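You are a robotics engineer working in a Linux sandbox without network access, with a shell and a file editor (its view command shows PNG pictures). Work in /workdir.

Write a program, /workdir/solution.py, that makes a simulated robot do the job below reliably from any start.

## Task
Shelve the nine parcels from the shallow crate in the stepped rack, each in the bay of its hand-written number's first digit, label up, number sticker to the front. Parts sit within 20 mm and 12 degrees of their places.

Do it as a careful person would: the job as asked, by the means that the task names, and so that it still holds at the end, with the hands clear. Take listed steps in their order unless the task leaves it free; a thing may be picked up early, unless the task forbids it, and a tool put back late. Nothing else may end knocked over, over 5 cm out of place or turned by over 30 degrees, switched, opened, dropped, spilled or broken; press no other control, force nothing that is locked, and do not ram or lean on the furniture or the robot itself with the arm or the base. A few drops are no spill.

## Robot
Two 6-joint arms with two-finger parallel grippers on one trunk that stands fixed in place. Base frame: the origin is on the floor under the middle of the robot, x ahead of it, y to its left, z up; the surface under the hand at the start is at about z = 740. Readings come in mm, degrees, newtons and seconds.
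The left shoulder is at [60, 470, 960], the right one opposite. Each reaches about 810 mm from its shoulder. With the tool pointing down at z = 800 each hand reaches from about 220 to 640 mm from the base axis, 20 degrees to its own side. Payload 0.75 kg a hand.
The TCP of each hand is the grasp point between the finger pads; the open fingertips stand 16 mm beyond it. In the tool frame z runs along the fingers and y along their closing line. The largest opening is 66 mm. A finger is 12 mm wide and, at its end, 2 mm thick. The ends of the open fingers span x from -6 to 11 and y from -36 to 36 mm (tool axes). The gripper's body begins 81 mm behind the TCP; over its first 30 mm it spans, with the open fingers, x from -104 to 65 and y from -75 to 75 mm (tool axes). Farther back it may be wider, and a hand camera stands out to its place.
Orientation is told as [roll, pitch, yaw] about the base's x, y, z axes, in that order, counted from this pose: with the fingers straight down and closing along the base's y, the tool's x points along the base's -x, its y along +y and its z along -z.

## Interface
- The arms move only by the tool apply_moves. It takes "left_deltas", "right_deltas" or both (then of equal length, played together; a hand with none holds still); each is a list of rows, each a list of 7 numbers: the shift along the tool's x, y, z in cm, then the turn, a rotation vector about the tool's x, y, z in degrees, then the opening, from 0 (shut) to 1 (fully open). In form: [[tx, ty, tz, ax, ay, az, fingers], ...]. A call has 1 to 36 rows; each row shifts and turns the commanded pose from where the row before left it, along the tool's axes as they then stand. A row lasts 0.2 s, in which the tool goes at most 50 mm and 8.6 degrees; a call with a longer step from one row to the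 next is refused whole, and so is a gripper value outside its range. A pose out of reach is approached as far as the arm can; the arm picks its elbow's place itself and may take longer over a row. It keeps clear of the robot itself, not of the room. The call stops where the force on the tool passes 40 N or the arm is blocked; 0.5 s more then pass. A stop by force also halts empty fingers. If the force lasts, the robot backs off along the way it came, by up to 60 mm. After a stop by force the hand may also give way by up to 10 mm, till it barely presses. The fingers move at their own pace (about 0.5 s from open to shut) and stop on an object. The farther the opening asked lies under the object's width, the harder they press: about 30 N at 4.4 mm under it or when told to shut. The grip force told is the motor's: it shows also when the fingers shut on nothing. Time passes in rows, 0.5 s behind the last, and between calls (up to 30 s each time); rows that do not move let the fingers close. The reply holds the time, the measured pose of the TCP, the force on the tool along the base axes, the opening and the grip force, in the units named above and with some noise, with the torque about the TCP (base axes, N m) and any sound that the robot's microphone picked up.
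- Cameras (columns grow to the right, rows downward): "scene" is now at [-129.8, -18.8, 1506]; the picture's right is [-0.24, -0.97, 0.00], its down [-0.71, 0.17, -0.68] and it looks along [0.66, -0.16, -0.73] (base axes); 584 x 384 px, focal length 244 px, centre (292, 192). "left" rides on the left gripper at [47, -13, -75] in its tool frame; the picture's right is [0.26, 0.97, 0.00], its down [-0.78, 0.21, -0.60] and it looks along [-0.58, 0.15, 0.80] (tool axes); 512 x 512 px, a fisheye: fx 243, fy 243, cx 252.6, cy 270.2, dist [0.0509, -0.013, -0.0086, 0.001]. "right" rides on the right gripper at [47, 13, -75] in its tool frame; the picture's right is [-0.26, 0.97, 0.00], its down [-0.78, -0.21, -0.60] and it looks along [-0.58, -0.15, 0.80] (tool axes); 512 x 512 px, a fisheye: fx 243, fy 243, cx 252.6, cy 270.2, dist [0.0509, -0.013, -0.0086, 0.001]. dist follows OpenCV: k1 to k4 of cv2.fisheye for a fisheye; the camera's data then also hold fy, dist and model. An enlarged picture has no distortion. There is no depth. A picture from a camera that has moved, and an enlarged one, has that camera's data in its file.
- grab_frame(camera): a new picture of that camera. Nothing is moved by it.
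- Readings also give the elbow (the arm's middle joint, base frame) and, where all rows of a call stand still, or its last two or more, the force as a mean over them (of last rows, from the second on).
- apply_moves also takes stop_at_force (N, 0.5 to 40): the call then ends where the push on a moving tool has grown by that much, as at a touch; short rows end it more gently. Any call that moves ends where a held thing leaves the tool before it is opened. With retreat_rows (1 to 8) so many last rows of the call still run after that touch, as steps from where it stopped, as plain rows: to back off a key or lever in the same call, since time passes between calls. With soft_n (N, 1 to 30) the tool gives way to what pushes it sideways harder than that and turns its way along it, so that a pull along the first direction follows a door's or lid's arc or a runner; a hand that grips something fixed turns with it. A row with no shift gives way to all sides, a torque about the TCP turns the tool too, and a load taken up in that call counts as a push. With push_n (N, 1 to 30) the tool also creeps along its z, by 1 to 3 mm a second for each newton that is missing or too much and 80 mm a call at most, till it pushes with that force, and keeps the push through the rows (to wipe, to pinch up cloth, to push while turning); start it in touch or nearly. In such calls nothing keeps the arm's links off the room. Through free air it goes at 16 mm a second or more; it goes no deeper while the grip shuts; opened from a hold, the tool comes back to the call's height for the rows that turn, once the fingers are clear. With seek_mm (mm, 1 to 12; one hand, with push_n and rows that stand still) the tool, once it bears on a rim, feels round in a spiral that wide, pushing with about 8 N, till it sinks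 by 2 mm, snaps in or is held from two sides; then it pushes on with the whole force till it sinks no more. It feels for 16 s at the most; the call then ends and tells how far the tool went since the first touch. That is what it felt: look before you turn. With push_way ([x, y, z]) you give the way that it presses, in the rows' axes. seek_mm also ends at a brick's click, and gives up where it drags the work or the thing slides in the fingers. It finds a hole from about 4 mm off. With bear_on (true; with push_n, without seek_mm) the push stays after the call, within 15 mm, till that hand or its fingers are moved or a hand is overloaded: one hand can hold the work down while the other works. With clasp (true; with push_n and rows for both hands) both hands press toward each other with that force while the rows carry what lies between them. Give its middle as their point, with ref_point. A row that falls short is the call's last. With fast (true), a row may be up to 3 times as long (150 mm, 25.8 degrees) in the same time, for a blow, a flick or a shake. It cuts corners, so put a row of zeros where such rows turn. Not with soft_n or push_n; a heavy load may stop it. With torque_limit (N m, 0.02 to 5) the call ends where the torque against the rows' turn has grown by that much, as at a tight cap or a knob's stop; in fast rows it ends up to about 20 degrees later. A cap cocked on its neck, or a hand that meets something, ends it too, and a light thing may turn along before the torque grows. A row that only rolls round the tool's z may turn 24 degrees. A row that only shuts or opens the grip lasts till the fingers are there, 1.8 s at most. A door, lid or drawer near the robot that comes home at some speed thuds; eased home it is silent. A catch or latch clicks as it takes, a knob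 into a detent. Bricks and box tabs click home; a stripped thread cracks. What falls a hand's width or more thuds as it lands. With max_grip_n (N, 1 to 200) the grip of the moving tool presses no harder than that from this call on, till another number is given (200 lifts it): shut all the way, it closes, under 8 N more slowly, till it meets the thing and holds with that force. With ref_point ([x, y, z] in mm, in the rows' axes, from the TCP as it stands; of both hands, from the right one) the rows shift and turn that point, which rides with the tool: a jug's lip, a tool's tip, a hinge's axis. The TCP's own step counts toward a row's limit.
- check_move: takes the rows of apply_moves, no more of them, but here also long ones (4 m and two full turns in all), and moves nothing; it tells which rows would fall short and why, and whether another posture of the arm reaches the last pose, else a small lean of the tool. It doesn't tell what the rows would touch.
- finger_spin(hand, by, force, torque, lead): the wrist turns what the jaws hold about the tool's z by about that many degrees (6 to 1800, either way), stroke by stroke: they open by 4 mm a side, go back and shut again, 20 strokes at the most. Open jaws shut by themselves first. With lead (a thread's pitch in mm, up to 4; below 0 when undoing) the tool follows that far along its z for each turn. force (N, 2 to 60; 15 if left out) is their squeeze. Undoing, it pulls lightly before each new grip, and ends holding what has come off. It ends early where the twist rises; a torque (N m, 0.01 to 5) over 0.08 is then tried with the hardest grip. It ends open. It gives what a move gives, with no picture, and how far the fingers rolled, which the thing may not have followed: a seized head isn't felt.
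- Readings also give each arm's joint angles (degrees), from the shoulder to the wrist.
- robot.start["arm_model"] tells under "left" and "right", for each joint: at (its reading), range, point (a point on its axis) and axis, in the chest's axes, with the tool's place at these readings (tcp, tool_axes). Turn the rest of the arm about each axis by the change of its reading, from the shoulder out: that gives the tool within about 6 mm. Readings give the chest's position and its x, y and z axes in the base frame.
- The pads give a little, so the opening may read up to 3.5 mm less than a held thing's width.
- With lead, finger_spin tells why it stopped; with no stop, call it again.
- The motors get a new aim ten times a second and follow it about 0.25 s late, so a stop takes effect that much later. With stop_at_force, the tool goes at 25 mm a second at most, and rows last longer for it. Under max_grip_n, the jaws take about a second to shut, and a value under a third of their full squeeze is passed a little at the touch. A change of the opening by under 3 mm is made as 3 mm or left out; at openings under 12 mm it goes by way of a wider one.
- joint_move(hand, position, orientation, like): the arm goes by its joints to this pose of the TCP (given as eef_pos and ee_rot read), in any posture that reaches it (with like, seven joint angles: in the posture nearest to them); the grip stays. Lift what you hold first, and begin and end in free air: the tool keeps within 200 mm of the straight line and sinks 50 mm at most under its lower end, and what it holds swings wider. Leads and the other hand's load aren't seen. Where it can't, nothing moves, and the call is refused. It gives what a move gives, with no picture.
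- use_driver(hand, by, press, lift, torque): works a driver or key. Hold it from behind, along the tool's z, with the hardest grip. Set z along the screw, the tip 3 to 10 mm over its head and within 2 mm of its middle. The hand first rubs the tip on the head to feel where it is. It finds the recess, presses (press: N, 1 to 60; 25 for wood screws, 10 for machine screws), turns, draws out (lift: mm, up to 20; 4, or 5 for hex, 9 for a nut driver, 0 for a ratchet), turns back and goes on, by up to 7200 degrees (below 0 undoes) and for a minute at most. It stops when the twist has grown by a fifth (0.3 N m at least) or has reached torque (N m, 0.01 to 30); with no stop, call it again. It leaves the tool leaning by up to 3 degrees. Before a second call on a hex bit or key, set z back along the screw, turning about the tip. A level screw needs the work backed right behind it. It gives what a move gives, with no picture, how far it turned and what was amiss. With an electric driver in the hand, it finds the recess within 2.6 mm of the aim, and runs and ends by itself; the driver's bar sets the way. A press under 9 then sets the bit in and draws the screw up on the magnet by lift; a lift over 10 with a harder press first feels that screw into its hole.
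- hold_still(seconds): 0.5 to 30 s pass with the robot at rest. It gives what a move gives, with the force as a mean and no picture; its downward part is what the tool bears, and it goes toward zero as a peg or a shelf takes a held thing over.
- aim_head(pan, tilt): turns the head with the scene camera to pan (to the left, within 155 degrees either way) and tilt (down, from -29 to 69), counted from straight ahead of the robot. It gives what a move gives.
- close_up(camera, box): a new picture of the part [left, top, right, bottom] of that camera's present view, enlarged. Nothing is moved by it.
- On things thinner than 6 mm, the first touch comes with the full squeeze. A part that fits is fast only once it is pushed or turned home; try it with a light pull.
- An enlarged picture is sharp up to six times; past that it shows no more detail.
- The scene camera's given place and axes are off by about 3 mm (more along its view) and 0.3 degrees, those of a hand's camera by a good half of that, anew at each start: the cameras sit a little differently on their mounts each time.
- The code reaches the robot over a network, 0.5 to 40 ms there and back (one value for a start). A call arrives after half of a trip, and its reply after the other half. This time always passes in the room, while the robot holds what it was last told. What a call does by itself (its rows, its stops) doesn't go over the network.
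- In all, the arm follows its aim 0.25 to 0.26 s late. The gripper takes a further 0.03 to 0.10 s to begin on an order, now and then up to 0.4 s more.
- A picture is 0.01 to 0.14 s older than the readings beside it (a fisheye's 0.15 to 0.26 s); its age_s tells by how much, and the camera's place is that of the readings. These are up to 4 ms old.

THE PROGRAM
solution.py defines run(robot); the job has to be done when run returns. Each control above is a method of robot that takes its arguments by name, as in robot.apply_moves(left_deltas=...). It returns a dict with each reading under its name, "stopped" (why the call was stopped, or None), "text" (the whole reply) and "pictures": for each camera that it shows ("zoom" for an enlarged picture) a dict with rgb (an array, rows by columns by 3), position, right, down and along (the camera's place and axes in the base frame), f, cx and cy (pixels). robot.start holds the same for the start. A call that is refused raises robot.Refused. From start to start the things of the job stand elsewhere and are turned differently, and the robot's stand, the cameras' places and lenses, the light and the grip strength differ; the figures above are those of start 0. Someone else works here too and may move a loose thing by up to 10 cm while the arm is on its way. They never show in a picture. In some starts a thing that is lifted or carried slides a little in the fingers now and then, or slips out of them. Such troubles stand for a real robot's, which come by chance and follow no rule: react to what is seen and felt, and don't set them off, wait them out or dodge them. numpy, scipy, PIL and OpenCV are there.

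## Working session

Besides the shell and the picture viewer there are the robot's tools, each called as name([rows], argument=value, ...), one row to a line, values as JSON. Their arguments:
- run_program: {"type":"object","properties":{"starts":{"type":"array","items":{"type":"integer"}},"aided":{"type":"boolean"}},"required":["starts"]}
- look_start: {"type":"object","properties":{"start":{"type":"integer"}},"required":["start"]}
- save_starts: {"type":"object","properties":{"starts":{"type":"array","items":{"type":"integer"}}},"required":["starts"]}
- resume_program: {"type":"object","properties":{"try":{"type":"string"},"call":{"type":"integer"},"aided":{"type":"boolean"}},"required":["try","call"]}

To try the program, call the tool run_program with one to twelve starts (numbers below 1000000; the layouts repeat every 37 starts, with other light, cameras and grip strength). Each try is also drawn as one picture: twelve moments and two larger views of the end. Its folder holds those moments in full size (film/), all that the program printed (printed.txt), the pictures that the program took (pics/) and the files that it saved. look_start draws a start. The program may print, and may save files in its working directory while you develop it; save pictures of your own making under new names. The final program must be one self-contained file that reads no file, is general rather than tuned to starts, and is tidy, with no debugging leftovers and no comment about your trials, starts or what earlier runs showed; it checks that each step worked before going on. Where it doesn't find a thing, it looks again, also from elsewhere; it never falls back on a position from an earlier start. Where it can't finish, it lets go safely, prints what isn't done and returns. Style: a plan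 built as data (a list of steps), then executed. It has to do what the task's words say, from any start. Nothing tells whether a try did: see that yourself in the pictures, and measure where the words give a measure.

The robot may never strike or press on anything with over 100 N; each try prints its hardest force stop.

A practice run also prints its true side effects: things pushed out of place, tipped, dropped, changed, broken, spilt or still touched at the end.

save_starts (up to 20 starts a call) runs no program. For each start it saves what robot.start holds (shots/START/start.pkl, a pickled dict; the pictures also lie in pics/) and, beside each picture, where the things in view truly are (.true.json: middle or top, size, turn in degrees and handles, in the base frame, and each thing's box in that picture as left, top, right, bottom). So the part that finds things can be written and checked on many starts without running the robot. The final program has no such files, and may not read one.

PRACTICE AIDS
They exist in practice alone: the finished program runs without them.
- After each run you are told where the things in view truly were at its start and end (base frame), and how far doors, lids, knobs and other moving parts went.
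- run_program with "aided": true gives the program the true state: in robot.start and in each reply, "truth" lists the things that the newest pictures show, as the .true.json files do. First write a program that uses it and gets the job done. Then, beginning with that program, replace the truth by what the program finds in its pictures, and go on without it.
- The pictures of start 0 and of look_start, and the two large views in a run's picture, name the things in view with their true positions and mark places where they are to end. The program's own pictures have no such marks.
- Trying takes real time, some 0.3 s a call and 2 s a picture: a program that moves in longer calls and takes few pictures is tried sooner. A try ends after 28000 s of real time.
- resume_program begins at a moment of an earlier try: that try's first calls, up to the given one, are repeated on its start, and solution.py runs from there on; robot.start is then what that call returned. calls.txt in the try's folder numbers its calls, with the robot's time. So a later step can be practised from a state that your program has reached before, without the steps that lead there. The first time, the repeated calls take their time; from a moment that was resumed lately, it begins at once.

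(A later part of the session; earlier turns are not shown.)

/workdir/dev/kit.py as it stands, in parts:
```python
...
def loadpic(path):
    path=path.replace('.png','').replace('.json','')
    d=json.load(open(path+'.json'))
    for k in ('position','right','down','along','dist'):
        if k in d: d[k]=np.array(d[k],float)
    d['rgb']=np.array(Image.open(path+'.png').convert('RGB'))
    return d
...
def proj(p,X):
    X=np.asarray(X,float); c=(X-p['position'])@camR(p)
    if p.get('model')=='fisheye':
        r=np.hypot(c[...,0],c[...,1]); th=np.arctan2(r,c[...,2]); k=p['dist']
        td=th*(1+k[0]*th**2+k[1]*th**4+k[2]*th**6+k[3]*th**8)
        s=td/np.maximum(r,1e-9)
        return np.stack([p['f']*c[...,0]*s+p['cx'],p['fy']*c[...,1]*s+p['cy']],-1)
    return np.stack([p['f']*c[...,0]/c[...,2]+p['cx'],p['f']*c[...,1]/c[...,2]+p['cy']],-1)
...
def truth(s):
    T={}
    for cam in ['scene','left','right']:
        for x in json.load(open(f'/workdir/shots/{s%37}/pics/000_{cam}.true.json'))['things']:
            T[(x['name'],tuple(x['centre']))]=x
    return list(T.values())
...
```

View /workdir/pics/m1.png

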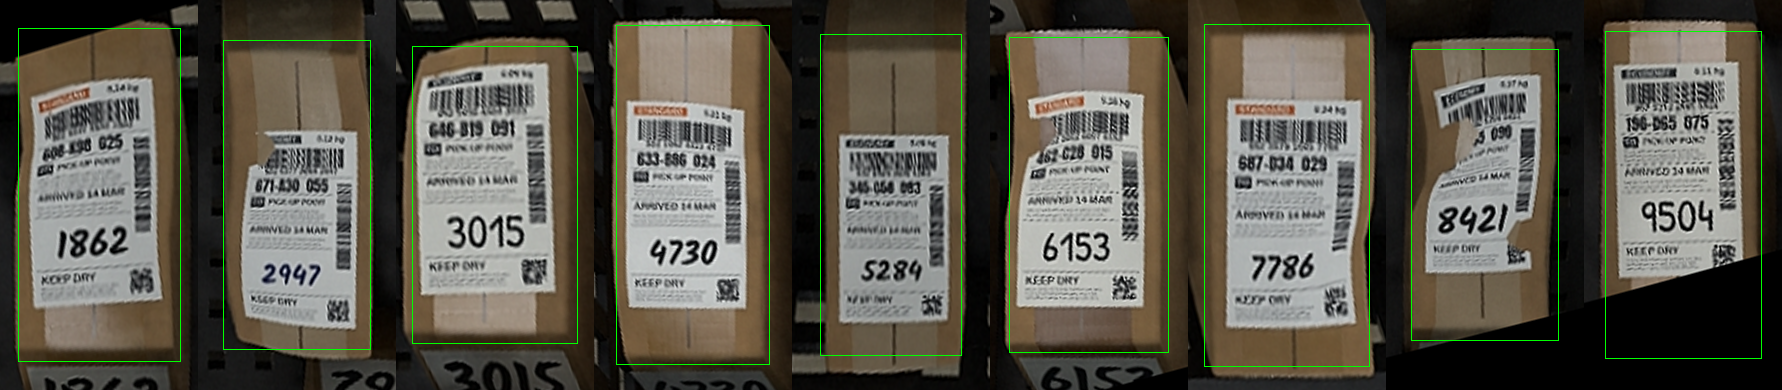

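View /workdir/pics/m2.png

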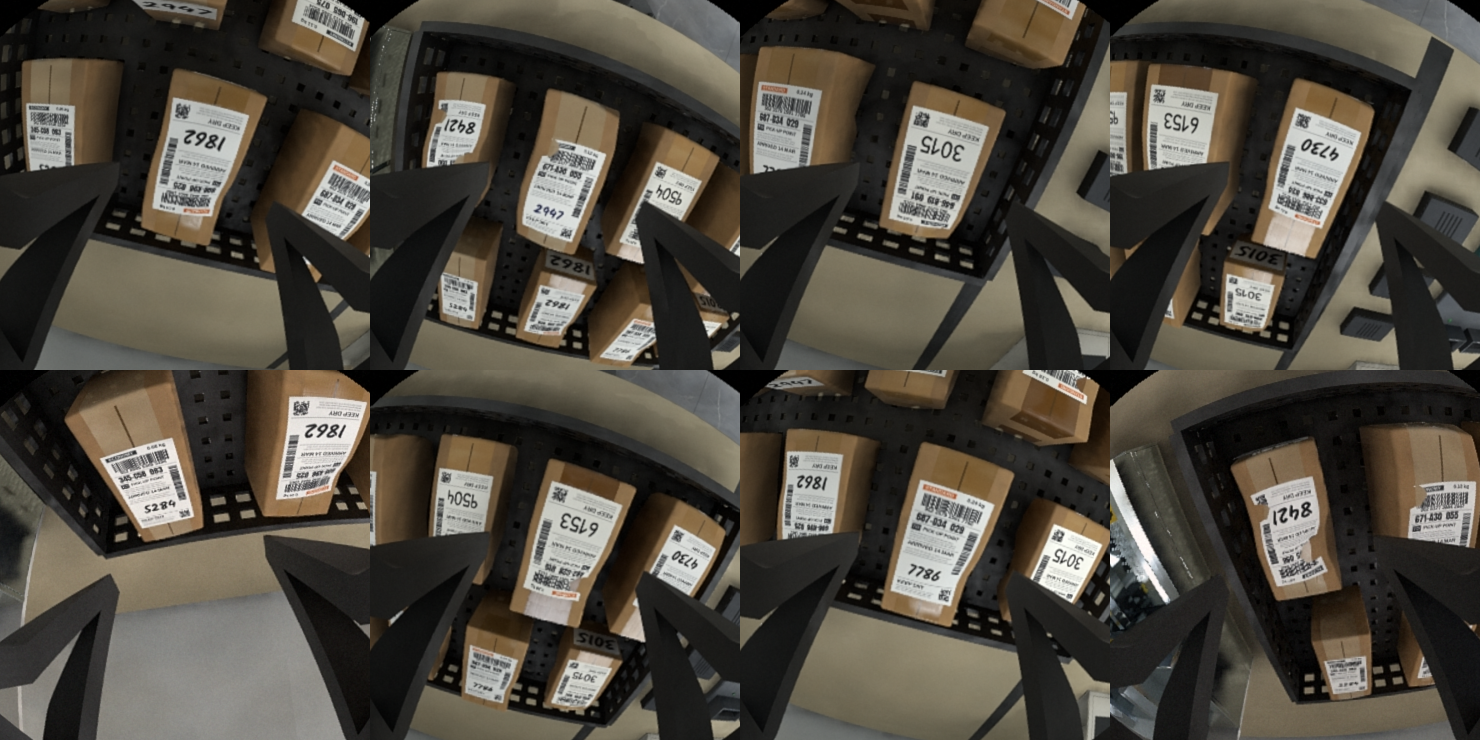

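```bash
mkdir -p /workdir/src; cd /workdir/src; cat > a_head.py <<'EOF'
"""Shelve nine numbered parcels from the crate in the stepped rack.

The head camera finds the rack, the crate and the parcels.  The hand cameras
sight the rack's number plates to learn how far each arm truly is from its
readings, and measure every parcel again just before it is gripped.  A parcel
that the right hand cannot shelve in one go (too far off, or sticker to the
back) is first set down on the flat deck between the arms.

Lengths are in mm and angles in degrees.  A heading is a direction in the floor
plane, counted from the base's x; a pitch leans the fingers towards the heading.
"""
from dataclasses import dataclass, field, replace
from itertools import product

import cv2
import numpy as np
from scipy.ndimage import map_coordinates
from scipy.optimize import least_squares, linear_sum_assignment
from scipy.spatial.transform import Rotation

UP = np.array([0.0, 0.0, 1.0])
TABLE_Z = 740.0
DECK_Z = 835.0
DECK_EDGE = 185.0

EOF
cat > b_geom.py <<'EOF'

# ---------------------------------------------------------------- geometry

def turn(rotvec):
    """Rotation matrix of a rotation vector in degrees."""
    return Rotation.from_rotvec(np.asarray(rotvec, float), degrees=True).as_matrix()


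def turn_of(matrix):
    return Rotation.from_matrix(matrix).as_rotvec(degrees=True)


def about_z(angle):
    c, s = np.cos(np.radians(angle)), np.sin(np.radians(angle))
    return np.array([[c, -s, 0.0], [s, c, 0.0], [0.0, 0.0, 1.0]])


def wrap(angle, period=360.0):
    return (angle + period / 2) % period - period / 2


def unit(v):
    return v / np.maximum(np.linalg.norm(v, axis=-1, keepdims=True), 1e-9)


def tool_axes(heading, pitch):
    return about_z(heading) @ turn([0, -pitch, 0]) @ np.diag([-1.0, 1.0, -1.0])


def lattice(*axes):
    return np.array(list(product(*axes)), float)


@dataclass
class Box:
    """An upright box: middle of its foot, heading, and length, width, height."""
    foot: np.ndarray
    heading: float
    size: np.ndarray

    @property
    def top(self):
        return self.foot + UP * self.size[2]

    def world(self, points):
        return np.asarray(points, float) @ about_z(self.heading).T + self.foot

    def local(self, points):
        return (np.asarray(points, float) - self.foot) @ about_z(self.heading)

    def part(self, x, y, z):
        """The box spanned by three ranges in this box's own axes."""
        return Box(self.world([np.mean(x), np.mean(y), z[0]]), self.heading, np.ptp([x, y, z], axis=1).astype(float))

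    def distance(self, points):
        """Signed distance of points from the box."""
        over = np.abs(self.local(points) - UP * self.size[2] / 2) - self.size / 2
        return np.linalg.norm(np.maximum(over, 0), axis=-1) + np.minimum(over.max(-1), 0)

    def skin(self):
        """Points spread over the edges and faces."""
        return self.world(lattice(np.linspace(-0.5, 0.5, 5), (-0.5, 0, 0.5), (0, 0.5, 1)) * self.size)


class View:
    """A picture with the camera that took it."""

    def __init__(self, picture):
        self.rgb = np.asarray(picture["rgb"])
        self.position = np.array(picture["position"], float)
        axes = np.column_stack([picture["right"], picture["down"], picture["along"]])
        self.axes = Rotation.from_matrix(axes).as_matrix()
        self.focal = np.array([picture["f"], picture.get("fy", picture["f"])], float)
        self.centre = np.array([picture["cx"], picture["cy"]], float)
        self.fisheye = np.array(picture["dist"], float) if picture.get("model") == "fisheye" else None

    def moved(self, pivot, shift, rotation):
        """The same picture, its camera turned about a pivot and then shifted."""
        other = object.__new__(View)
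        other.__dict__.update(self.__dict__)
        other.position = rotation @ (self.position - pivot) + pivot + shift
        other.axes = rotation @ self.axes
        return other

    def project(self, points):
        c = (np.asarray(points, float) - self.position) @ self.axes
        if self.fisheye is None:
            scale = 1 / np.maximum(c[..., 2], 1e-3)
        else:
            radius = np.maximum(np.hypot(c[..., 0], c[..., 1]), 1e-9)
            angle = np.minimum(np.arctan2(radius, c[..., 2]), 1.5)
            scale = angle * np.polyval([*self.fisheye[::-1], 1], angle ** 2) / radius
        return c[..., :2] * scale[..., None] * self.focal + self.centre

    def sample(self, image, pixels, outside=np.nan):
        return map_coordinates(image, [pixels[..., 1] - 0.5, pixels[..., 0] - 0.5], order=1, cval=outside)

    def flatten(self, image, middle, heading, length, width, step):
        """Map of a level plane as seen from above, with the heading pointing up."""
        rows = length / 2 - (np.arange(round(length / step)) + 0.5) * step
        columns = width / 2 - (np.arange(round(width / step)) + 0.5) * step
        frame = about_z(heading)
        points = middle + rows[:, None, None] * frame[:, 0] + columns[None, :, None] * frame[:, 1]
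        pixels = (self.project(points) - 0.5).astype(np.float32)
        return cv2.remap(image, pixels[..., 0], pixels[..., 1], cv2.INTER_LINEAR)

EOF
cat > c_arm.py <<'EOF'

# ---------------------------------------------------------------- arms

class Trouble(Exception):
    """A step did not work out; the job goes on from a fresh look."""


class Arm:
    """One arm: its kinematics, what is known of its reading errors, and its moves.

    Poses given to and returned by the public methods are true poses.  The
    reading errors are joint offsets (6), a shift (3) and tilt (2) of the
    shoulder, link lengths (3) and sag under weight (2), kept in a Kalman filter.
    """
    ERROR_SPREAD = np.array([2, 1.2, 1.2, 4, 2, 3, 6, 6, 6, 0.5, 0.5, 2, 2, 1.5, 0.3, 0.3])
    UNMODELLED = np.diag(np.array([0.8, 0.8, 0.8, 0.25, 0.25, 0.2]) ** 2)
    SHOULDER_CRANK = 11.3

    def __init__(self, link, side):
        self.link, self.side = link, side
        self.sign = 1.0 if side == "left" else -1.0
        model = link.state["arm_model"][side]
        points = np.array(model["point"] + [model["tcp"]]) + link.state["chest position"]
        self.shoulder = points[1]
        self.upper, self.fore, self.hand = (np.linalg.norm(points[a] - points[b]) for a, b in ((3, 1), (5, 3), (7, 5)))
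        self.errors = np.zeros(len(self.ERROR_SPREAD))
        self.covariance = np.diag(self.ERROR_SPREAD ** 2)
        self.opening = 1.0

    def reading(self, name):
        return self.link.state[f"{self.side}_{name}"]

    def read_pose(self):
        axes = Rotation.from_euler("xyz", self.reading("ee_rot"), degrees=True).as_matrix() @ tool_axes(0, 0)
        return np.array(self.reading("eef_pos"), float), axes

    def skeleton(self, position, axes):
        """Elbow, wrist and the six joint axes for a pose as read."""
        wrist = position - self.hand * axes[:, 2]
        span = np.linalg.norm(wrist - self.shoulder)
        along = (wrist - self.shoulder) / span
        hinge = unit(np.cross(UP, along))
        ahead = min((span ** 2 + self.upper ** 2 - self.fore ** 2) / (2 * span), self.upper)
        elbow = self.shoulder + ahead * along + np.sqrt(self.upper ** 2 - ahead ** 2) * np.cross(along, hinge)
        forearm = unit(wrist - elbow)
        return elbow, wrist, [UP, hinge, hinge, forearm, unit(np.cross(forearm, axes[:, 2])), axes[:, 2]]

    def ease(self, position, axes):
        """How far a true pose lies inside the arm's range: 1 is ample, below 0 is out."""
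        position, axes = self.to_reading(position, axes, rounds=1)
        elbow, wrist, joints = self.skeleton(position, axes)
        span = np.linalg.norm(wrist - self.shoulder)
        upper = elbow - self.shoulder
        lean = np.degrees(np.arctan2(upper @ np.cross(joints[1], UP), upper[2])) - self.SHOULDER_CRANK
        bend = np.degrees(np.arccos(np.clip(joints[3] @ joints[5], -1, 1)))
        twist = np.degrees(np.arccos(np.clip(joints[1] @ joints[4], -1, 1)))
        spin = np.degrees(np.arccos(np.clip(joints[4] @ axes[:, 1], -1, 1)))
        return min(1.0, (self.upper + self.fore - 8 - span) / 35, (span - 140) / 40, (68 - lean) / 8,
                   (bend - 8) / 20, (122 - bend) / 10, (115 - twist) / 25, (168 - spin) / 15)

    def to_true(self, position, axes, errors=None):
        e = self.errors if errors is None else errors
        elbow, wrist, joints = self.skeleton(position, axes)
        outward = np.cross(joints[1], UP)
        angles = e[:6].copy()
        angles[1:3] += e[14:16] * ((wrist - [self.shoulder, elbow]) @ outward - [400, 250]) / 200
        stretch = [unit(elbow - self.shoulder) * e[11], joints[3] * e[12], joints[5] * e[13]]
        position = position + sum(stretch)
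        pivots = [self.shoulder] * 2 + [elbow + stretch[0]] + [wrist + stretch[0] + stretch[1]] * 3
        turns = turn(np.vstack([[e[9], e[10], 0], np.array(joints) * angles[:, None]]))
        for rotation, pivot in zip(turns[::-1], ([self.shoulder] + pivots)[::-1]):
            position, axes = rotation @ (position - pivot) + pivot, rotation @ axes
        return position + e[6:9], axes

    def to_reading(self, position, axes, rounds=3):
        p, a = position, axes
        for _ in range(rounds):
            got_p, got_a = self.to_true(p, a)
            p, a = p + position - got_p, a @ got_a.T @ axes
        return p, a

    def pose(self):
        return self.to_true(*self.read_pose())

    def sensitivity(self):
        """Derivative of the present true pose (shift, turn) by the errors."""
        read = self.read_pose()
        position, axes = self.to_true(*read)
        nudged = (self.to_true(*read, self.errors + 0.01 * step) for step in np.eye(len(self.errors)))
        return np.array([np.r_[p - position, turn_of(a @ axes.T)] for p, a in nudged]).T / 0.01

    def doubt(self):
        """Covariance of the present true pose."""
        jacobian = self.sensitivity()
        return jacobian @ self.covariance @ jacobian.T + self.UNMODELLED

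    def learn(self, offset, information):
        """Take in a sighting that puts the hand `offset` away from where it was thought to be."""
        jacobian = self.sensitivity()
        noise = np.linalg.inv(information + 1e-6 * np.eye(6)) + self.UNMODELLED
        gain = self.covariance @ jacobian.T @ np.linalg.inv(jacobian @ self.covariance @ jacobian.T + noise)
        self.errors = self.errors + gain @ offset
        self.covariance = self.covariance - gain @ jacobian @ self.covariance

    def look(self):
        """A picture of the hand camera, placed where the camera truly is."""
        picture = self.link.call("grab_frame", camera=self.side)["pictures"][self.side]
        return self.placed(View(picture))

    def placed(self, view):
        (read_p, read_a), (true_p, true_a) = self.read_pose(), self.pose()
        return view.moved(read_p, true_p - read_p, true_a @ read_a.T)

    def follow(self, poses, rest=1, **options):
        """Run through true poses, one row each; returns why the arm stopped early, if it did."""
        position, axes = self.read_pose()
        rows = []
        for pose in poses:
            p, a = self.to_reading(*pose)
            shift, spin = p - position, turn_of(axes.T @ a)
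            parts = int(max(np.linalg.norm(shift) / 48, np.linalg.norm(spin) / 8.3)) + 1
            for _ in range(parts):
                rows.append([*(axes.T @ shift / parts / 10), *(spin / parts), self.opening])
                axes = axes @ turn(spin / parts)
            position = p
        rows += [[0, 0, 0, 0, 0, 0, self.opening]] * rest
        for first in range(0, len(rows), 36):
            batch = [[float(v) for v in row] for row in rows[first:first + 36]]
            reply = self.link.call("apply_moves", **{f"{self.side}_deltas": batch}, **options)
            if reply["stopped"]:
                return reply["stopped"]
        return None

    def line(self, position, axes, pace):
        """Poses on the straight way from here, `pace` mm apart."""
        p, a = self.pose()
        spin = turn_of(axes @ a.T)
        count = int(max(np.linalg.norm(position - p) / pace, np.linalg.norm(spin) / 5)) + 1
        return [(p + (position - p) * t, turn(spin * t) @ a) for t in np.arange(1, count + 1) / count]

    def slide(self, position, axes, pace=15.0, **options):
        return self.follow(self.line(position, axes, pace), **options)

    def settle(self, position, axes, within=1.2):
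        """Nudge the soft joints until the hand rests at a pose."""
        for _ in range(5):
            p, a = self.pose()
            miss = (position - p) * [1, 1, 0.5]
            if np.linalg.norm(miss) < within and np.linalg.norm(turn_of(axes @ a.T)) < 0.8:
                break
            stopped = self.slide(position, axes)
            if stopped:
                raise Trouble(f"the {self.side} hand was stopped: {stopped}")

    def set_opening(self, opening, rest=3, **options):
        self.opening = float(np.clip(opening, 0, 1))
        return self.follow([], rest=rest, **options)


class Link:
    """The robot, with its latest readings."""

    def __init__(self, robot):
        self.robot = robot
        self.state = dict(robot.start)

    def call(self, control, **arguments):
        try:
            reply = getattr(self.robot, control)(**arguments)
        except self.robot.Refused as refusal:
            raise Trouble(f"{control} was refused: {refusal}") from None
        self.state.update(reply)
        return reply

EOF
cat > d_rack.py <<'EOF'

# ---------------------------------------------------------------- the rack

RACK_SIZE = np.array([271.0, 394.0, 205.0])
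BAY_PITCH = 76.0
BAY_LENGTH = 128.0
DIVIDER_HEIGHT = 27.0
STEPS = ({"bays": (1, 2, 3, 4, 5), "front": -134.3, "floor": 40.5, "plate": 28.4},
         {"bays": (6, 7, 8, 9), "front": 3.5, "floor": 106.5, "plate": 93.3})


def step_of(bay):
    return STEPS[0] if bay in STEPS[0]["bays"] else STEPS[1]


def bay_middle(bay):
    """Middle of a bay's floor in the rack's axes (x from its front to its back)."""
    step = step_of(bay)
    return np.array([step["front"] + 2 + BAY_LENGTH / 2, (np.mean(step["bays"]) - bay) * BAY_PITCH, step["floor"]])


def plate_corners():
    """The yellow number plates, one on the floor and one on the front of each bay."""
    square = np.array([[-15, 25], [-15, -25], [15, -25], [15, 25]], float)
    plates = []
    for bay in range(1, 10):
        step, y = step_of(bay), bay_middle(bay)[1]
        plates.append([[step["front"] + 30.3 + a, y + b, step["floor"]] for a, b in square])
        plates.append([[step["front"], y + b, step["plate"] + a] for a, b in square])
    return np.array(plates)


PLATES = plate_corners()


def rack_parts(rack):
    """The rack as solid boxes, for keeping clear of it."""
    width, back = (-RACK_SIZE[1] / 2, RACK_SIZE[1] / 2), RACK_SIZE[0] / 2
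    parts = [rack.part((back - 3, back), width, (0, RACK_SIZE[2]))]
    for step in STEPS:
        parts.append(rack.part((step["front"], back), width, (0, step["floor"])))
        for k in range(len(step["bays"]) + 1):
            y = (k - len(step["bays"]) / 2) * BAY_PITCH
            parts.append(rack.part((step["front"], step["front"] + BAY_LENGTH + 4), (y - 5, y + 5),
                                   (step["floor"], step["floor"] + DIVIDER_HEIGHT)))
    return parts


def yellowness(rgb):
    c = rgb.astype(np.float32)
    red, green, blue = cv2.split(cv2.GaussianBlur(c, (0, 0), 0.8))
    return (np.minimum(red, green) - blue) / (np.maximum(red, green) + 8)


def plate_probes():
    """Points just inside and just outside the plates' rims."""
    middle = PLATES.mean(1, keepdims=True)
    sides = (PLATES + np.roll(PLATES, 1, axis=1)) / 2 - middle
    inside = np.concatenate([middle + (PLATES - middle) * 0.7, middle + sides * 0.75], axis=1)
    return inside.reshape(-1, 3), (middle + sides * 1.3).reshape(-1, 3)


def plate_contrast(view, yellow, inside, outside):
    values = [view.sample(yellow, view.project(points), 0.0).mean(-1) for points in (inside, outside)]
    return values[0] - values[1]


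def plate_edges(view, yellow, rack, reach):
    """Pairs points on the plates' rims with the yellow edges within `reach` pixels of them."""
    plates = rack.world(PLATES)
    sides = (np.roll(plates, -1, axis=1) - plates)[:, :, None]
    points = plates[:, :, None] + sides * np.linspace(0.15, 0.85, 5)[:, None]
    pixels = view.project(points)
    along = unit(view.project(points + 0.01 * sides) - pixels)
    normals = np.stack([-along[..., 1], along[..., 0]], axis=-1)
    depth = ((pixels - view.project(plates.mean(1))[:, None, None]) * normals).sum(-1, keepdims=True)
    normals = normals * np.sign(depth)
    facing = np.cross(sides[:, 0, 0], sides[:, 1, 0])
    open_to_view = (unit(facing) * unit(view.position - plates.mean(1))).sum(-1) > 0.15
    offsets = np.arange(-reach - 2, reach + 2.1, 0.5)
    profile = view.sample(yellow, pixels[..., None, :] + normals[..., None, :] * offsets[:, None])
    drop = np.nan_to_num(profile[..., :-8] - profile[..., 8:]) * (profile[..., :-8] > 0.5)
    peak = drop.max(-1, keepdims=True)
    near = np.abs(np.arange(drop.shape[-1]) - drop.argmax(-1)[..., None]) < 7
    weight = np.maximum(drop - 0.6 * peak, 0) * near
    shift = (weight * offsets[4:-4]).sum(-1) / (weight.sum(-1) + 1e-9)
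    good = (peak[..., 0] > 0.33) & (np.abs(shift) < reach - 0.7) & (np.abs(depth[..., 0]) > 2.5)
    good &= open_to_view[:, None, None]
    return rack.local(points[good]), (pixels + normals * shift[..., None])[good], normals[good]


def fit_plates(yellow, setting, guess, prior, reaches):
    """Fit parameters so that the plates meet their edges; `setting` maps them to (view, rack).

    Returns the parameters, the information that the edges give on them, and the number of edges met.
    """
    whiten = np.linalg.cholesky(np.linalg.inv(prior)).T
    x = np.array(guess, float)
    for reach in reaches:
        view, rack = setting(x)
        points, pixels, normals = plate_edges(view, yellow, rack, reach)

        def misses(values):
            view, rack = setting(values)
            return ((view.project(rack.world(points)) - pixels) * normals).sum(-1)

        for _ in range(3):
            miss = misses(x)
            jacobian = np.array([misses(x + 0.01 * step) - miss for step in np.eye(len(x))]).T / 0.01
            weighted = jacobian.T / (1 + (miss / (reach / 4)) ** 2) / 4
            information = weighted @ jacobian
            x = x - np.linalg.solve(information + whiten.T @ whiten, weighted @ miss + whiten.T @ whiten @ x)
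    return x, information, int((np.abs(misses(x)) < 1.3).sum())


def sight_rack(arm, rack):
    """Correct the arm's error model from a picture of the plates; returns the number of edges met."""
    view, pivot, doubt = arm.look(), arm.pose()[0], arm.doubt()
    yellow = yellowness(view.rgb)

    def setting(x):
        return view.moved(pivot, x[:3], turn(x[3:])), rack

    guesses, reaches = [np.zeros(6)], (6, 4, 3)
    if np.trace(doubt[3:, 3:]) > 1.5 ** 2:
        mask = cv2.GaussianBlur(np.clip((yellow - 0.35) / 0.25, 0, 1), (0, 0), 2.5)
        probes = [rack.world(points) for points in plate_probes()]
        turns = lattice(*[np.arange(-9, 9.1, 1.5)] * 3)
        scores = [plate_contrast(view.moved(pivot, 0, rotation), mask, *probes) for rotation in turn(turns)]
        guesses, reaches = [np.r_[0, 0, 0, turns[k]] for k in np.argsort(scores)[-4:]], (9, 7, 5, 3, 3)
    x, information, count = max((fit_plates(yellow, setting, guess, doubt, reaches) for guess in guesses),
                                key=lambda fit: fit[2])
    if count >= 30:
        arm.learn(x + np.linalg.solve(information + 1e-6 * np.eye(6), np.linalg.solve(doubt, x)), information)
    return count

EOF
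cat > ../dev/replay_cal.py <<'EOF'
import sys,pickle,time; sys.path.insert(0,'/workdir/dev')
exec(''.join(open(f'/workdir/src/{n}.py').read() for n in ('a_head','b_geom','c_arm','d_rack')))
np.set_printoptions(suppress=True,linewidth=200)
class L:
    def call(s,*a,**k): return {'pictures':{'right':s.pic}}
for s in (1,7,12):
    LOG,T,am=pickle.load(open(f'/workdir/runs/008_start{s}/log.pkl','rb'))
    k=np.array([t for t in T if 'rack' in t['name']][0]['centre']); k[2]=740
    link=L(); link.state=dict(LOG[0]['r'],arm_model=am); arm=Arm(link,'right'); rack=Box(k,0,RACK_SIZE)
    E=[];N=[]; t0=time.time()
    for l in LOG:
        if l['tag']!='rack': continue
        link.state.update(l['r']); link.pic=l['pic']
        p0,a0=arm.pose(); ol=arm.learn; got=[]
        arm.learn=lambda o,i:(got.append(o),ol(o,i)); n=sight_rack(arm,rack); arm.learn=ol
        E.append(got[0]); N.append(n)
    E=np.array(E); print(s,'t',round(time.time()-t0,1),N[:8],min(N)); print(E[:5].round(1)); print('rms after 4',np.sqrt((E[4:]**2).mean(0)).round(2),'max',abs(E[4:]).max(0).round(1)); print(arm.errors.round(1))
EOF
python3 ../dev/replay_cal.py
```

```text
1 t 1.5 [119, 124, 191, 159, 122, 154, 163, 157] 107
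[[-2.7  2.   1.8  1.8 -0.5 -3.6]
 [-1.6 -0.4  0.1  0.5 -0.8  0.2]
 [-1.4 -0.6  0.6 -0.3 -0.4  0.2]
 [-1.   0.1 -0.4  0.1 -0.3  0.1]
 [ 0.2 -1.  -0.6  0.1  0.1  0.2]]
rms after 4 [0.85 0.69 0.46 0.15 0.24 0.1 ] max [2.7 1.7 1.1 0.3 1.  0.2]
[-0.4 -0.7  0.1  0.7 -1.4  2.9 -7.  -0.5 -2.4 -0.1 -0.  -0.9  0.6 -1.7 -0.   0.1]
7 t 1.1 [113, 131, 157, 139, 111, 125, 143, 134] 98
[[ 5.5  6.5 -0.2 -3.8 -4.9  2.2]
 [ 0.1  0.2 -1.1 -0.1 -0.1 -0.2]
 [-3.   1.1  1.2 -0.3 -0.7 -0.2]
 [-0.9  1.   1.2  0.1 -0.8  0.1]
 [-2.3 -0.1  0.2 -0.2 -0.7  0. ]]
rms after 4 [0.96 0.51 0.41 0.18 0.27 0.09] max [2.7 1.1 1.1 0.4 0.7 0.2]
[ 1.8 -0.1  0.4 -6.  -0.9  1.7 -1.1  7.5 -0.8 -0.8 -0.7 -0.2  0.6 -0.4  0.  -0. ]
12 t 1.3 [130, 130, 208, 168, 127, 168, 187, 167] 114
[[-1.8 -1.2  0.8  3.6  1.5 -2.5]
 [-0.9 -0.5 -0.   0.5 -0.   0.2]
 [ 1.4 -0.3  1.   0.   0.1  0.1]
 [-0.8 -0.6 -0.5  0.4 -0.1  0.1]
 [ 0.7 -0.8  0.2  0.4 -0.2  0.3]]
rms after 4 [0.54 0.53 0.45 0.17 0.23 0.08] max [1.  1.3 1.  0.4 0.8 0.3]
[-1.6 -0.3 -0.3  4.6 -0.1 -0.6 -1.7 -4.3 -2.7  0.  -0.3 -1.   0.7 -0.  -0.   0. ]
```

```bash
cd /workdir/dev; python3 -c "
from kit import *
p=loadpic('../shots/23/pics/000_scene'); g=p['rgb'].astype(float).mean(2)
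for y in (-200,0,200):
    xs=np.arange(100,260,4); uv=proj(p,np.stack([xs,xs*0+y,xs*0+835],1)); v=g[uv[:,1].astype(int),uv[:,0].astype(int)]; print(y,xs[np.argmax(np.diff(v))])
"
cd ../src; cat > g_plan.py <<'EOF'

# ---------------------------------------------------------------- planning

GRIP_DEPTH = 15.0
FINGER_ROOM = 6.0
WIDEST_GAP = 66.0
DECK = Box(np.array([DECK_EDGE - 250, 0, DECK_Z - 20]), 0.0, np.array([500.0, 1200.0, 20.0]))
RELAY_SPOT = np.array([DECK_EDGE - 95, 0.0, DECK_Z])
PITCHES = (0, 10, 18, 26, 34, 42, 48)
RELAY_COST = 3.0
UNFIT = 100.0


@dataclass
class Pose:
    position: np.ndarray
    heading: float
    pitch: float

    @property
    def axes(self):
        return tool_axes(self.heading, self.pitch)

    def shifted(self, ahead=0.0, up=0.0):
        return replace(self, position=self.position + about_z(self.heading) @ [ahead, 0, up])


@dataclass
class Step:
    """One entry of the plan: `action` names the method of Job that carries it out."""
    action: str
    side: str = None
    number: int = None
    backwards: bool = False
    pitch: float = 0.0
    heading: float = 0.0


def hand_points(arm, gap):
    """Points on the outside of a hand, in the tool's axes."""
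    fingers = [(x * (8 + 0.2 * k) + 2, y * (gap / 2 + 2 + 0.37 * k), 16 - k)
               for k, x, y in product(range(0, 71, 7), (-1, 1), (-1, 1))]
    rail = lattice((-33, 33), np.linspace(-75, 75, 7), (-81, -111))
    mount = lattice((-104, -65), (-22, 0, 22), (-81, -135))
    camera = lattice((42, 54, 65), np.array([-13, 0, 13]) - 13 * arm.sign, (-70, -95))
    wrist = lattice((-40, 40), (-40, 40), (-160, -220))
    return np.vstack([fingers, rail, mount, camera, wrist])


def grip_on(box, backwards, pitch):
    return Pose(box.top - UP * GRIP_DEPTH, box.heading + 180 * backwards, pitch)


def in_bay(rack, number, box):
    return Box(rack.world(bay_middle(number)), rack.heading, box.size)


def on_deck(heading, box):
    return Box(RELAY_SPOT, heading, box.size)


def clearances(points, poses, obstacles):
    """Least distance of points that ride with the tool from each obstacle."""
    cloud = np.vstack([points @ pose.axes.T + pose.position for pose in poses])
    return np.array([obstacle.distance(cloud).min() for obstacle in obstacles])


def strain(arm, grip, rise):
    """Cost of the arm's posture at a grip and at `rise` above it."""
    ease = min(arm.ease(pose.position, pose.axes) for pose in (grip, grip.shifted(up=rise)))
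    return UNFIT if ease < 0 else 4 * (1 - ease) ** 2 + grip.pitch / 60


def crowding(arm, grip, gap, obstacles):
    """Cost of each obstacle's nearness to a hand at a grip."""
    room = clearances(hand_points(arm, gap), [grip], obstacles)
    return np.minimum((np.maximum(6 - room, 0) / 4) ** 2, UNFIT)


def open_gap(box):
    return min(box.size[1] + 2 * FINGER_ROOM + 1, WIDEST_GAP)


def ways_to_shelve(arms, scene, number):
    """All ways of taking one parcel to its bay.

    Each is (steps, own cost, cost of each other parcel where it lies, cost of each other parcel in its bay).
    """
    right, box = arms["right"], scene.parcels[number].box
    others = [n for n in scene.loose() if n != number]
    lying = [scene.parcels[n].box for n in others]
    shelved = [in_bay(scene.rack, n, scene.parcels[n].box) for n in others]
    fixed = scene.obstacles(without=scene.loose())
    rise = max(box.size[2] * 0.5, scene.crate_top() - box.foot[2]) + 10

    def cost_at(arm, place, backwards, pitch, gap, height):
        grip = grip_on(place, backwards, pitch)
        return strain(arm, grip, height) + crowding(arm, grip, gap, fixed).sum()

    def by_number(costs):
        return dict(zip(others, costs))

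    picks = {}
    for side, backwards, pitch in product(arms, (False, True), PITCHES):
        cost = cost_at(arms[side], box, backwards, pitch, open_gap(box), rise)
        if cost < UNFIT:
            picks[side, backwards, pitch] = cost, by_number(
                crowding(arms[side], grip_on(box, backwards, pitch), open_gap(box), lying))
    ways = []
    for pitch in PITCHES[:-1]:
        goal = in_bay(scene.rack, number, box)
        placing = cost_at(right, goal, False, pitch, box.size[1] + 4, DIVIDER_HEIGHT + 15)
        if placing >= UNFIT:
            continue
        beside = by_number(crowding(right, grip_on(goal, False, pitch), box.size[1] + 4, shelved))
        last = [Step("pick", "right", number, False, pitch), Step("shelve", "right", number)]
        if ("right", False, pitch) in picks:
            cost, among = picks["right", False, pitch]
            ways.append((last, cost + placing, among, beside))
        if scene.deck_taken():
            continue
        again = {backwards: cost_at(right, on_deck(180.0 * backwards, box), False, pitch, WIDEST_GAP, 50)
                 for backwards in (False, True)}
        for (side, backwards, first_pitch), (cost, among) in picks.items():
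            first = [Step("pick", side, number, backwards, first_pitch),
                     Step("relay", side, number, heading=180.0 * backwards)]
            ways.append((first + last, cost + RELAY_COST + again[backwards] + placing, among, beside))
    return ways


def make_plan(arms, scene):
    """The list of steps that shelves the loose parcels in the order that leaves the hands most room."""
    ways = {number: ways_to_shelve(arms, scene, number) for number in scene.loose()}
    tables = {number: (np.array([way[1] for way in options]),
                       *({other: np.array([way[k][other] for way in options]) for other in options[0][k]}
                         for k in (2, 3)))
              for number, options in ways.items() if options}
    on_the_deck = [number for number in tables if scene.parcels[number].box.foot[2] == DECK_Z]
    best = {frozenset(): (0.0, [])}
    for _ in tables:
        longer = {}
        for done, (cost, steps) in best.items():
            for number in set(on_the_deck) - done or set(tables) - done:
                own, among, beside = tables[number]
                costs = own + sum(beside[other] if other in done else among[other] for other in among)
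                key, total = done | {number}, cost + costs.min()
                if key not in longer or total < longer[key][0]:
                    longer[key] = total, steps + ways[number][costs.argmin()][0]
        best = longer
    return next(iter(best.values()))[1]


def route(arm, goal, points, obstacles, pace=35.0):
    """Poses that take the hand to a goal, swinging round the shoulder and over what is in the way."""
    def polar(pose):
        x, y, _ = pose.position - arm.hand * pose.axes[:, 2] - arm.shoulder
        azimuth = np.degrees(np.arctan2(y, x))
        return np.array([np.hypot(x, y), azimuth, pose.position[2], wrap(pose.heading - azimuth), pose.pitch])

    def pose_of(radius, azimuth, height, swing, pitch):
        level = arm.shoulder + about_z(azimuth)[:, 0] * radius + arm.hand * tool_axes(azimuth + swing, pitch)[:, 2]
        return Pose(np.array([*level[:2], height]), azimuth + swing, pitch)

    position, axes = arm.pose()
    heading = np.degrees(np.arctan2(-axes[0, 1], axes[1, 1]))
    here = Pose(position, heading, np.degrees(np.arctan2(axes[:, 2] @ about_z(heading)[:, 0], -axes[2, 2])))
    start, end = polar(here), polar(goal)
    wanted = min(18.0, clearances(points, [here, goal], obstacles).min())
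    candidates = []
    for higher, inward in sorted(product((0, 25, 50, 90, 130), (0, 40, 90)), key=sum):
        knots = np.array([start + (end - start) * t + [-inward * bulge, 0, higher * bulge, 0, 0]
                          for t, bulge in ((0, 0), (0.05, 0.6), (0.25, 1), (0.75, 1), (0.95, 0.6), (1, 0))])
        poses = []
        for a, b in zip(knots, knots[1:]):
            count = int(max(np.linalg.norm(pose_of(*b).position - pose_of(*a).position) / pace,
                            abs((b - a)[[1, 3]].sum()) / 7, abs(b - a)[4] / 6)) + 1
            poses += [pose_of(*(a + (b - a) * k / count)) for k in range(1, count + 1)]
        room = clearances(points, poses, obstacles).min() - wanted
        ease = min(arm.ease(pose.position, pose.axes) for pose in poses[::2])
        candidates.append((min(room, 0) + 60 * min(ease, 0), poses))
        if candidates[-1][0] > -1:
            break
    score, poses = max(candidates, key=lambda candidate: candidate[0])
    if score < -max(wanted, 6):
        raise Trouble(f"no clear way for the {arm.side} hand")
    return [(pose.position, pose.axes) for pose in poses]

EOF
cat > f_scene.py <<'EOF'

# ---------------------------------------------------------------- what is known of the room

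CRATE_SIZE = np.array([308.0, 428.0, 58.0])
CRATE_FLOOR = TABLE_Z + 5
CRATE_WALL = 12.0


@dataclass
class Parcel:
    """Its box heads away from the number sticker; `label` is a picture of its top."""
    box: Box
    label: np.ndarray = None
    shelved: bool = False


@dataclass
class Scene:
    rack: Box = None
    crate: Box = None
    parcels: dict = field(default_factory=dict)

    def loose(self):
        return [number for number, parcel in self.parcels.items() if not parcel.shelved]

    def crate_top(self):
        return TABLE_Z + CRATE_SIZE[2]

    def deck_taken(self):
        return any(parcel.box.foot[2] == DECK_Z for parcel in self.parcels.values())

    def obstacles(self, without=()):
        boxes = [DECK, *rack_parts(self.rack)]
        (x, y), height = CRATE_SIZE[:2] / 2, (0, CRATE_SIZE[2])
        for sign in (-1, 1):
            boxes.append(self.crate.part((sign * x, sign * (x - CRATE_WALL)), (-y, y), height))
            boxes.append(self.crate.part((-x, x), (sign * y, sign * (y - CRATE_WALL)), height))
        return boxes + [parcel.box for number, parcel in self.parcels.items() if number not in without]

EOF
cat > ../dev/plan_test.py <<'EOF'
import sys,pickle,time; sys.path.insert(0,'/workdir/dev')
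from kit import truth
exec(''.join(open(f'/workdir/src/{n}.py').read() for n in ('a_head','b_geom','c_arm','d_rack','f_scene','g_plan')))
NUM={61:1,77:2,57:3,69:4,65:5,81:6,73:7,59:8,55:9}
def tbox(t): return Box(np.array([*t['centre'][:2],t['foot_top_z'][0]]),t['yaw']+90,np.array(t['size'])[[1,0,2]])
def tscene(T):
    sc=Scene()
    for t in T:
        if 'rack' in t['name']: sc.rack=tbox(t)
        if 'crate' in t['name']: sc.crate=tbox(t)
        if t['name']=='small parcel': sc.parcels[NUM[int(t['size'][2])]]=Parcel(tbox(t))
    return sc
class L: pass
if __name__=='__main__':
  for s in range(37):
    link=L(); link.state=pickle.load(open(f'/workdir/shots/{s}/start.pkl','rb')); arms={k:Arm(link,k) for k in('left','right')}
    sc=tscene(truth(s)); t0=time.time(); plan=make_plan(arms,sc); out=''; worst=[9,99,9,99]
    for st in plan:
        p=sc.parcels[st.number]; a=arms[st.side]
        if st.action=='pick':
            out+=f'{st.number}{st.side[0].upper()}{st.pitch}{"b" if st.backwards else ""}'; g=grip_on(p.box,st.backwards,st.pitch); cur=st; gap=open_gap(p.box); k=0
        else:
            p.box=on_deck(st.heading,p.box) if st.action=='relay' else in_bay(sc.rack,st.number,p.box); out+='>' if st.action=='relay' else ' '
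            g=grip_on(p.box,cur.backwards,cur.pitch); gap=p.box.size[1]+4; k=2
        worst[k]=min(worst[k],a.ease(g.position,g.axes),a.ease(g.position+UP*50,g.axes)); worst[k+1]=min(worst[k+1],clearances(hand_points(a,gap),[g],sc.obstacles([st.number])).min())
    print(s,out,np.round(worst,1),round(time.time()-t0,1))
EOF
python3 ../dev/plan_test.py
```

```text
-200 240
0 180
200 180
0 3L0>3R0 5R26b>5R0 8R0 7L26b>7R0 6L0>6R0 9L0>9R0 1R42 4L0b>4R0 2R10  [0.6 0.5 1.  1.5] 0.7
1 3L0>3R0 2R0 8R0 7L18b>7R0 1L48>1R0 6L0>6R0 4L0b>4R0 5R26b>5R0 9L0>9R0  [0.9 0.4 1.  1.5] 0.7
2 1L18>1R0 3L0>3R0 2R0 5R0 8R0 7L10b>7R0 6L0>6R0 4L0>4R0 9L0>9R0  [0.3 0.7 1.  1.5] 0.7
3 1L0>1R0 3L0>3R0 2L0>2R0 8L0b>8R0 7L0b>7R10 6L0>6R26 4L0>4R0 5L10b>5R0 9L0>9R0  [1.  0.5 1.  1.5] 0.7
4 6L0>6R0 9L10>9R0 1R42 3L10>3R0 2R10 4L18b>4R0 5R18b>5R0 8R0 7L34b>7R0  [0.6 0.7 0.8 1.5] 0.7
5 1L0>1R0 3L0>3R0 2L0>2R0 5L18b>5R0 8R0 7L0>7R0 6L0>6R0 4L0b>4R0 9L0>9R0  [1.  0.3 1.  1.5] 0.7
6 1L0>1R0 3L0>3R0 2L0>2R0 8R10 7L0b>7R0 6L0>6R0 4L0>4R0 5L26b>5R0 9L0>9R0  [1.  0.1 1.  1.5] 0.7
7 1L10>1R0 3L0>3R0 2L0>2R0 8R0 7L0>7R0 6L0>6R0 4L0b>4R0 9L0>9R0 5R34b>5R0  [ 0.9 -1.   1.   1.5] 0.7
8 1L18>1R0 3L0>3R0 2R0 5R0 8R0 7L0>7R0 6L0>6R0 4L0b>4R0 9L0>9R0  [ 0.2 -1.   1.   1.5] 0.7
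9 1L0>1R0 3L0>3R0 2R0 8R0 7L0>7R0 6L0>6R0 4L0b>4R0 5R18b>5R0 9L0>9R0  [ 0.4 -0.3  1.   1.5] 0.7
10 1L26>1R0 3L0>3R0 2L0>2R0 8R0 7L0>7R0 6L0>6R0 4L0b>4R0 5R48b>5R0 9L0>9R0  [0.9 0.5 1.  1.5] 0.7
11 1L26>1R0 3L0>3R0 2R0 8R0 7L0>7R0 6L0>6R0 4L0b>4R0 5R26b>5R0 9L0>9R0  [0.8 0.3 1.  1.5] 0.7
12 3L0>3R0 2R0 8R0 7L26b>7R0 1L48>1R0 6L0>6R0 4L0b>4R0 5R26b>5R0 9L0>9R0  [ 0.5 -0.   1.   1.5] 0.7
13 1L26>1R0 3L0>3R0 2R0 8R0 7L10b>7R0 6L0>6R0 4L0b>4R0 5R0 9L0>9R0  [ 0.4 -0.4  1.   1.5] 0.7
14 1R34 3L0>3R0 2R0 8R0 5R0 7L10b>7R0 6L0>6R0 4L0b>4R0 9R10  [ 0.4 -0.8  0.9  1.5] 0.7
15 1L10>1R0 3L0>3R0 2L0>2R0 8R0 5R42b>5R0 7L0>7R0 6L0>6R0 4L0b>4R0 9L0>9R0  [1.  0.3 1.  1.5] 0.7
16 1L10>1R0 3L0>3R0 2L0>2R0 8R10 7L0b>7R0 6L0>6R0 4L0>4R0 5L34b>5R0 9L0>9R0  [0.6 0.1 1.  1.5] 0.8
17 1L10>1R0 3L0>3R0 2L0>2R0 8L0b>8R0 7L0b>7R0 6L0>6R0 4L0>4R0 5L26b>5R0 9L0>9R0  [1.  0.4 1.  1.5] 0.7
18 1L26>1R0 3L10>3R0 2L0>2R0 8L10>8R0 7L18b>7R10 6L0>6R26 4L0>4R0 5L48b>5R0 9L0>9R0  [ 1.  -1.5  1.   1.5] 0.8
19 1L18>1R0 3L0>3R0 2R0 8R0 7L0>7R0 6L0>6R0 4L0b>4R0 5R26b>5R0 9L0>9R0  [ 0.7 -0.5  1.   1.5] 0.7
20 1L10>1R0 3L0>3R0 2L0>2R0 5R26b>5R0 8R0 7L0b>7R0 6L0>6R0 4L0>4R0 9L0>9R0  [ 0.9 -0.9  1.   1.5] 0.7
21 3L0>3R0 2L0>2R0 8R0 1L34>1R0 7L18b>7R0 6L0>6R0 4L0>4R0 5R34b>5R0 9L0>9R0  [ 0.9 -0.4  1.   1.5] 0.7
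22 1L26>1R0 3L10>3R0 2L0>2R0 5R26b>5R0 8R0 7L18b>7R0 6L0>6R0 4L0>4R0 9L0>9R0  [0.8 0.8 1.  1.5] 0.7
23 1L18>1R0 3L0>3R0 2L0>2R0 8L0b>8R10 7L0b>7R18 6L0>6R34 4L0>4R0 5L42b>5R0 9L0>9R0  [ 0.8 -0.5  0.7  1.5] 0.7
24 1L10>1R0 3L0>3R0 2R0 8R0 7L0>7R0 6L0>6R0 4L0b>4R0 5R0 9L0>9R0  [ 0.5 -0.4  1.   1.5] 0.7
25 1L26>1R0 3L0>3R0 2R0 8R0 7L0>7R0 6L0>6R0 4L0b>4R0 5R34b>5R0 9L0>9R0  [0.6 0.3 1.  1.5] 1.2
26 1L10>1R0 3L0>3R0 2R0 8R0 7L0>7R0 6L0>6R0 4L0b>4R0 5R26b>5R0 9L0>9R0  [ 0.3 -0.4  1.   1.5] 0.7
27 1L26>1R0 3L0>3R0 2L0>2R0 8R0 7L10b>7R0 6L0>6R10 4L0b>4R0 5R34b>5R0 9L0>9R0  [ 1.  -0.5  1.   1.5] 0.7
28 1L18>1R0 3L0>3R0 2L0>2R0 8L0b>8R0 7L10b>7R10 6L0>6R26 5L34b>5R0 4L0>4R0 9L0>9R0  [1.  0.9 1.  1.5] 0.7
29 1L0>1R0 3L0>3R0 2L0>2R0 8L0b>8R0 7L0b>7R0 6L0>6R0 4L0>4R0 5L0>5R0 9L0>9R0  [1.  0.5 1.  1.5] 0.8
30 1L0>1R0 3L0>3R0 2L0>2R0 5L18b>5R0 8R10 7L0>7R0 6L0>6R0 4L0>4R0 9L0>9R0  [ 0.8 -0.8  1.   1.5] 0.8
31 1L26>1R0 3L10>3R0 2L0>2R0 8L10>8R0 7L18b>7R10 6L0>6R26 4L0>4R0 9L0>9R0 5L42b>5R0  [1.  0.1 1.  1.5] 0.7
32 1L0>1R0 3L0>3R0 2L0>2R0 8R0 7L0>7R0 6L0>6R0 4L0b>4R0 5L26b>5R0 9L0>9R0  [ 1.  -0.8  1.   1.5] 0.7
33 1L0>1R0 3L0>3R0 2L0>2R0 5L18b>5R0 8R0 7L0>7R0 6L0>6R0 4L0b>4R0 9L0>9R0  [1.  0.4 1.  1.5] 0.8
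34 3L0>3R0 2R18b>2R0 8R0 7L10b>7R0 1L34>1R0 6L0>6R0 4L0b>4R0 5R42b>5R0 9L0>9R0  [ 0.9 -0.5  1.   1.5] 1.0
35 1L10>1R0 3L0>3R0 2R0 8R0 7L0>7R0 6L0>6R0 4L0b>4R0 5R18b>5R0 9L0>9R0  [0.6 0.6 1.  1.5] 0.7
36 1L18>1R0 3L0>3R0 2L0>2R0 8R0 7L10b>7R0 6L0>6R0 4L0>4R0 5L42b>5R0 9L0>9R0  [1.  0.5 1.  1.5] 0.7
```

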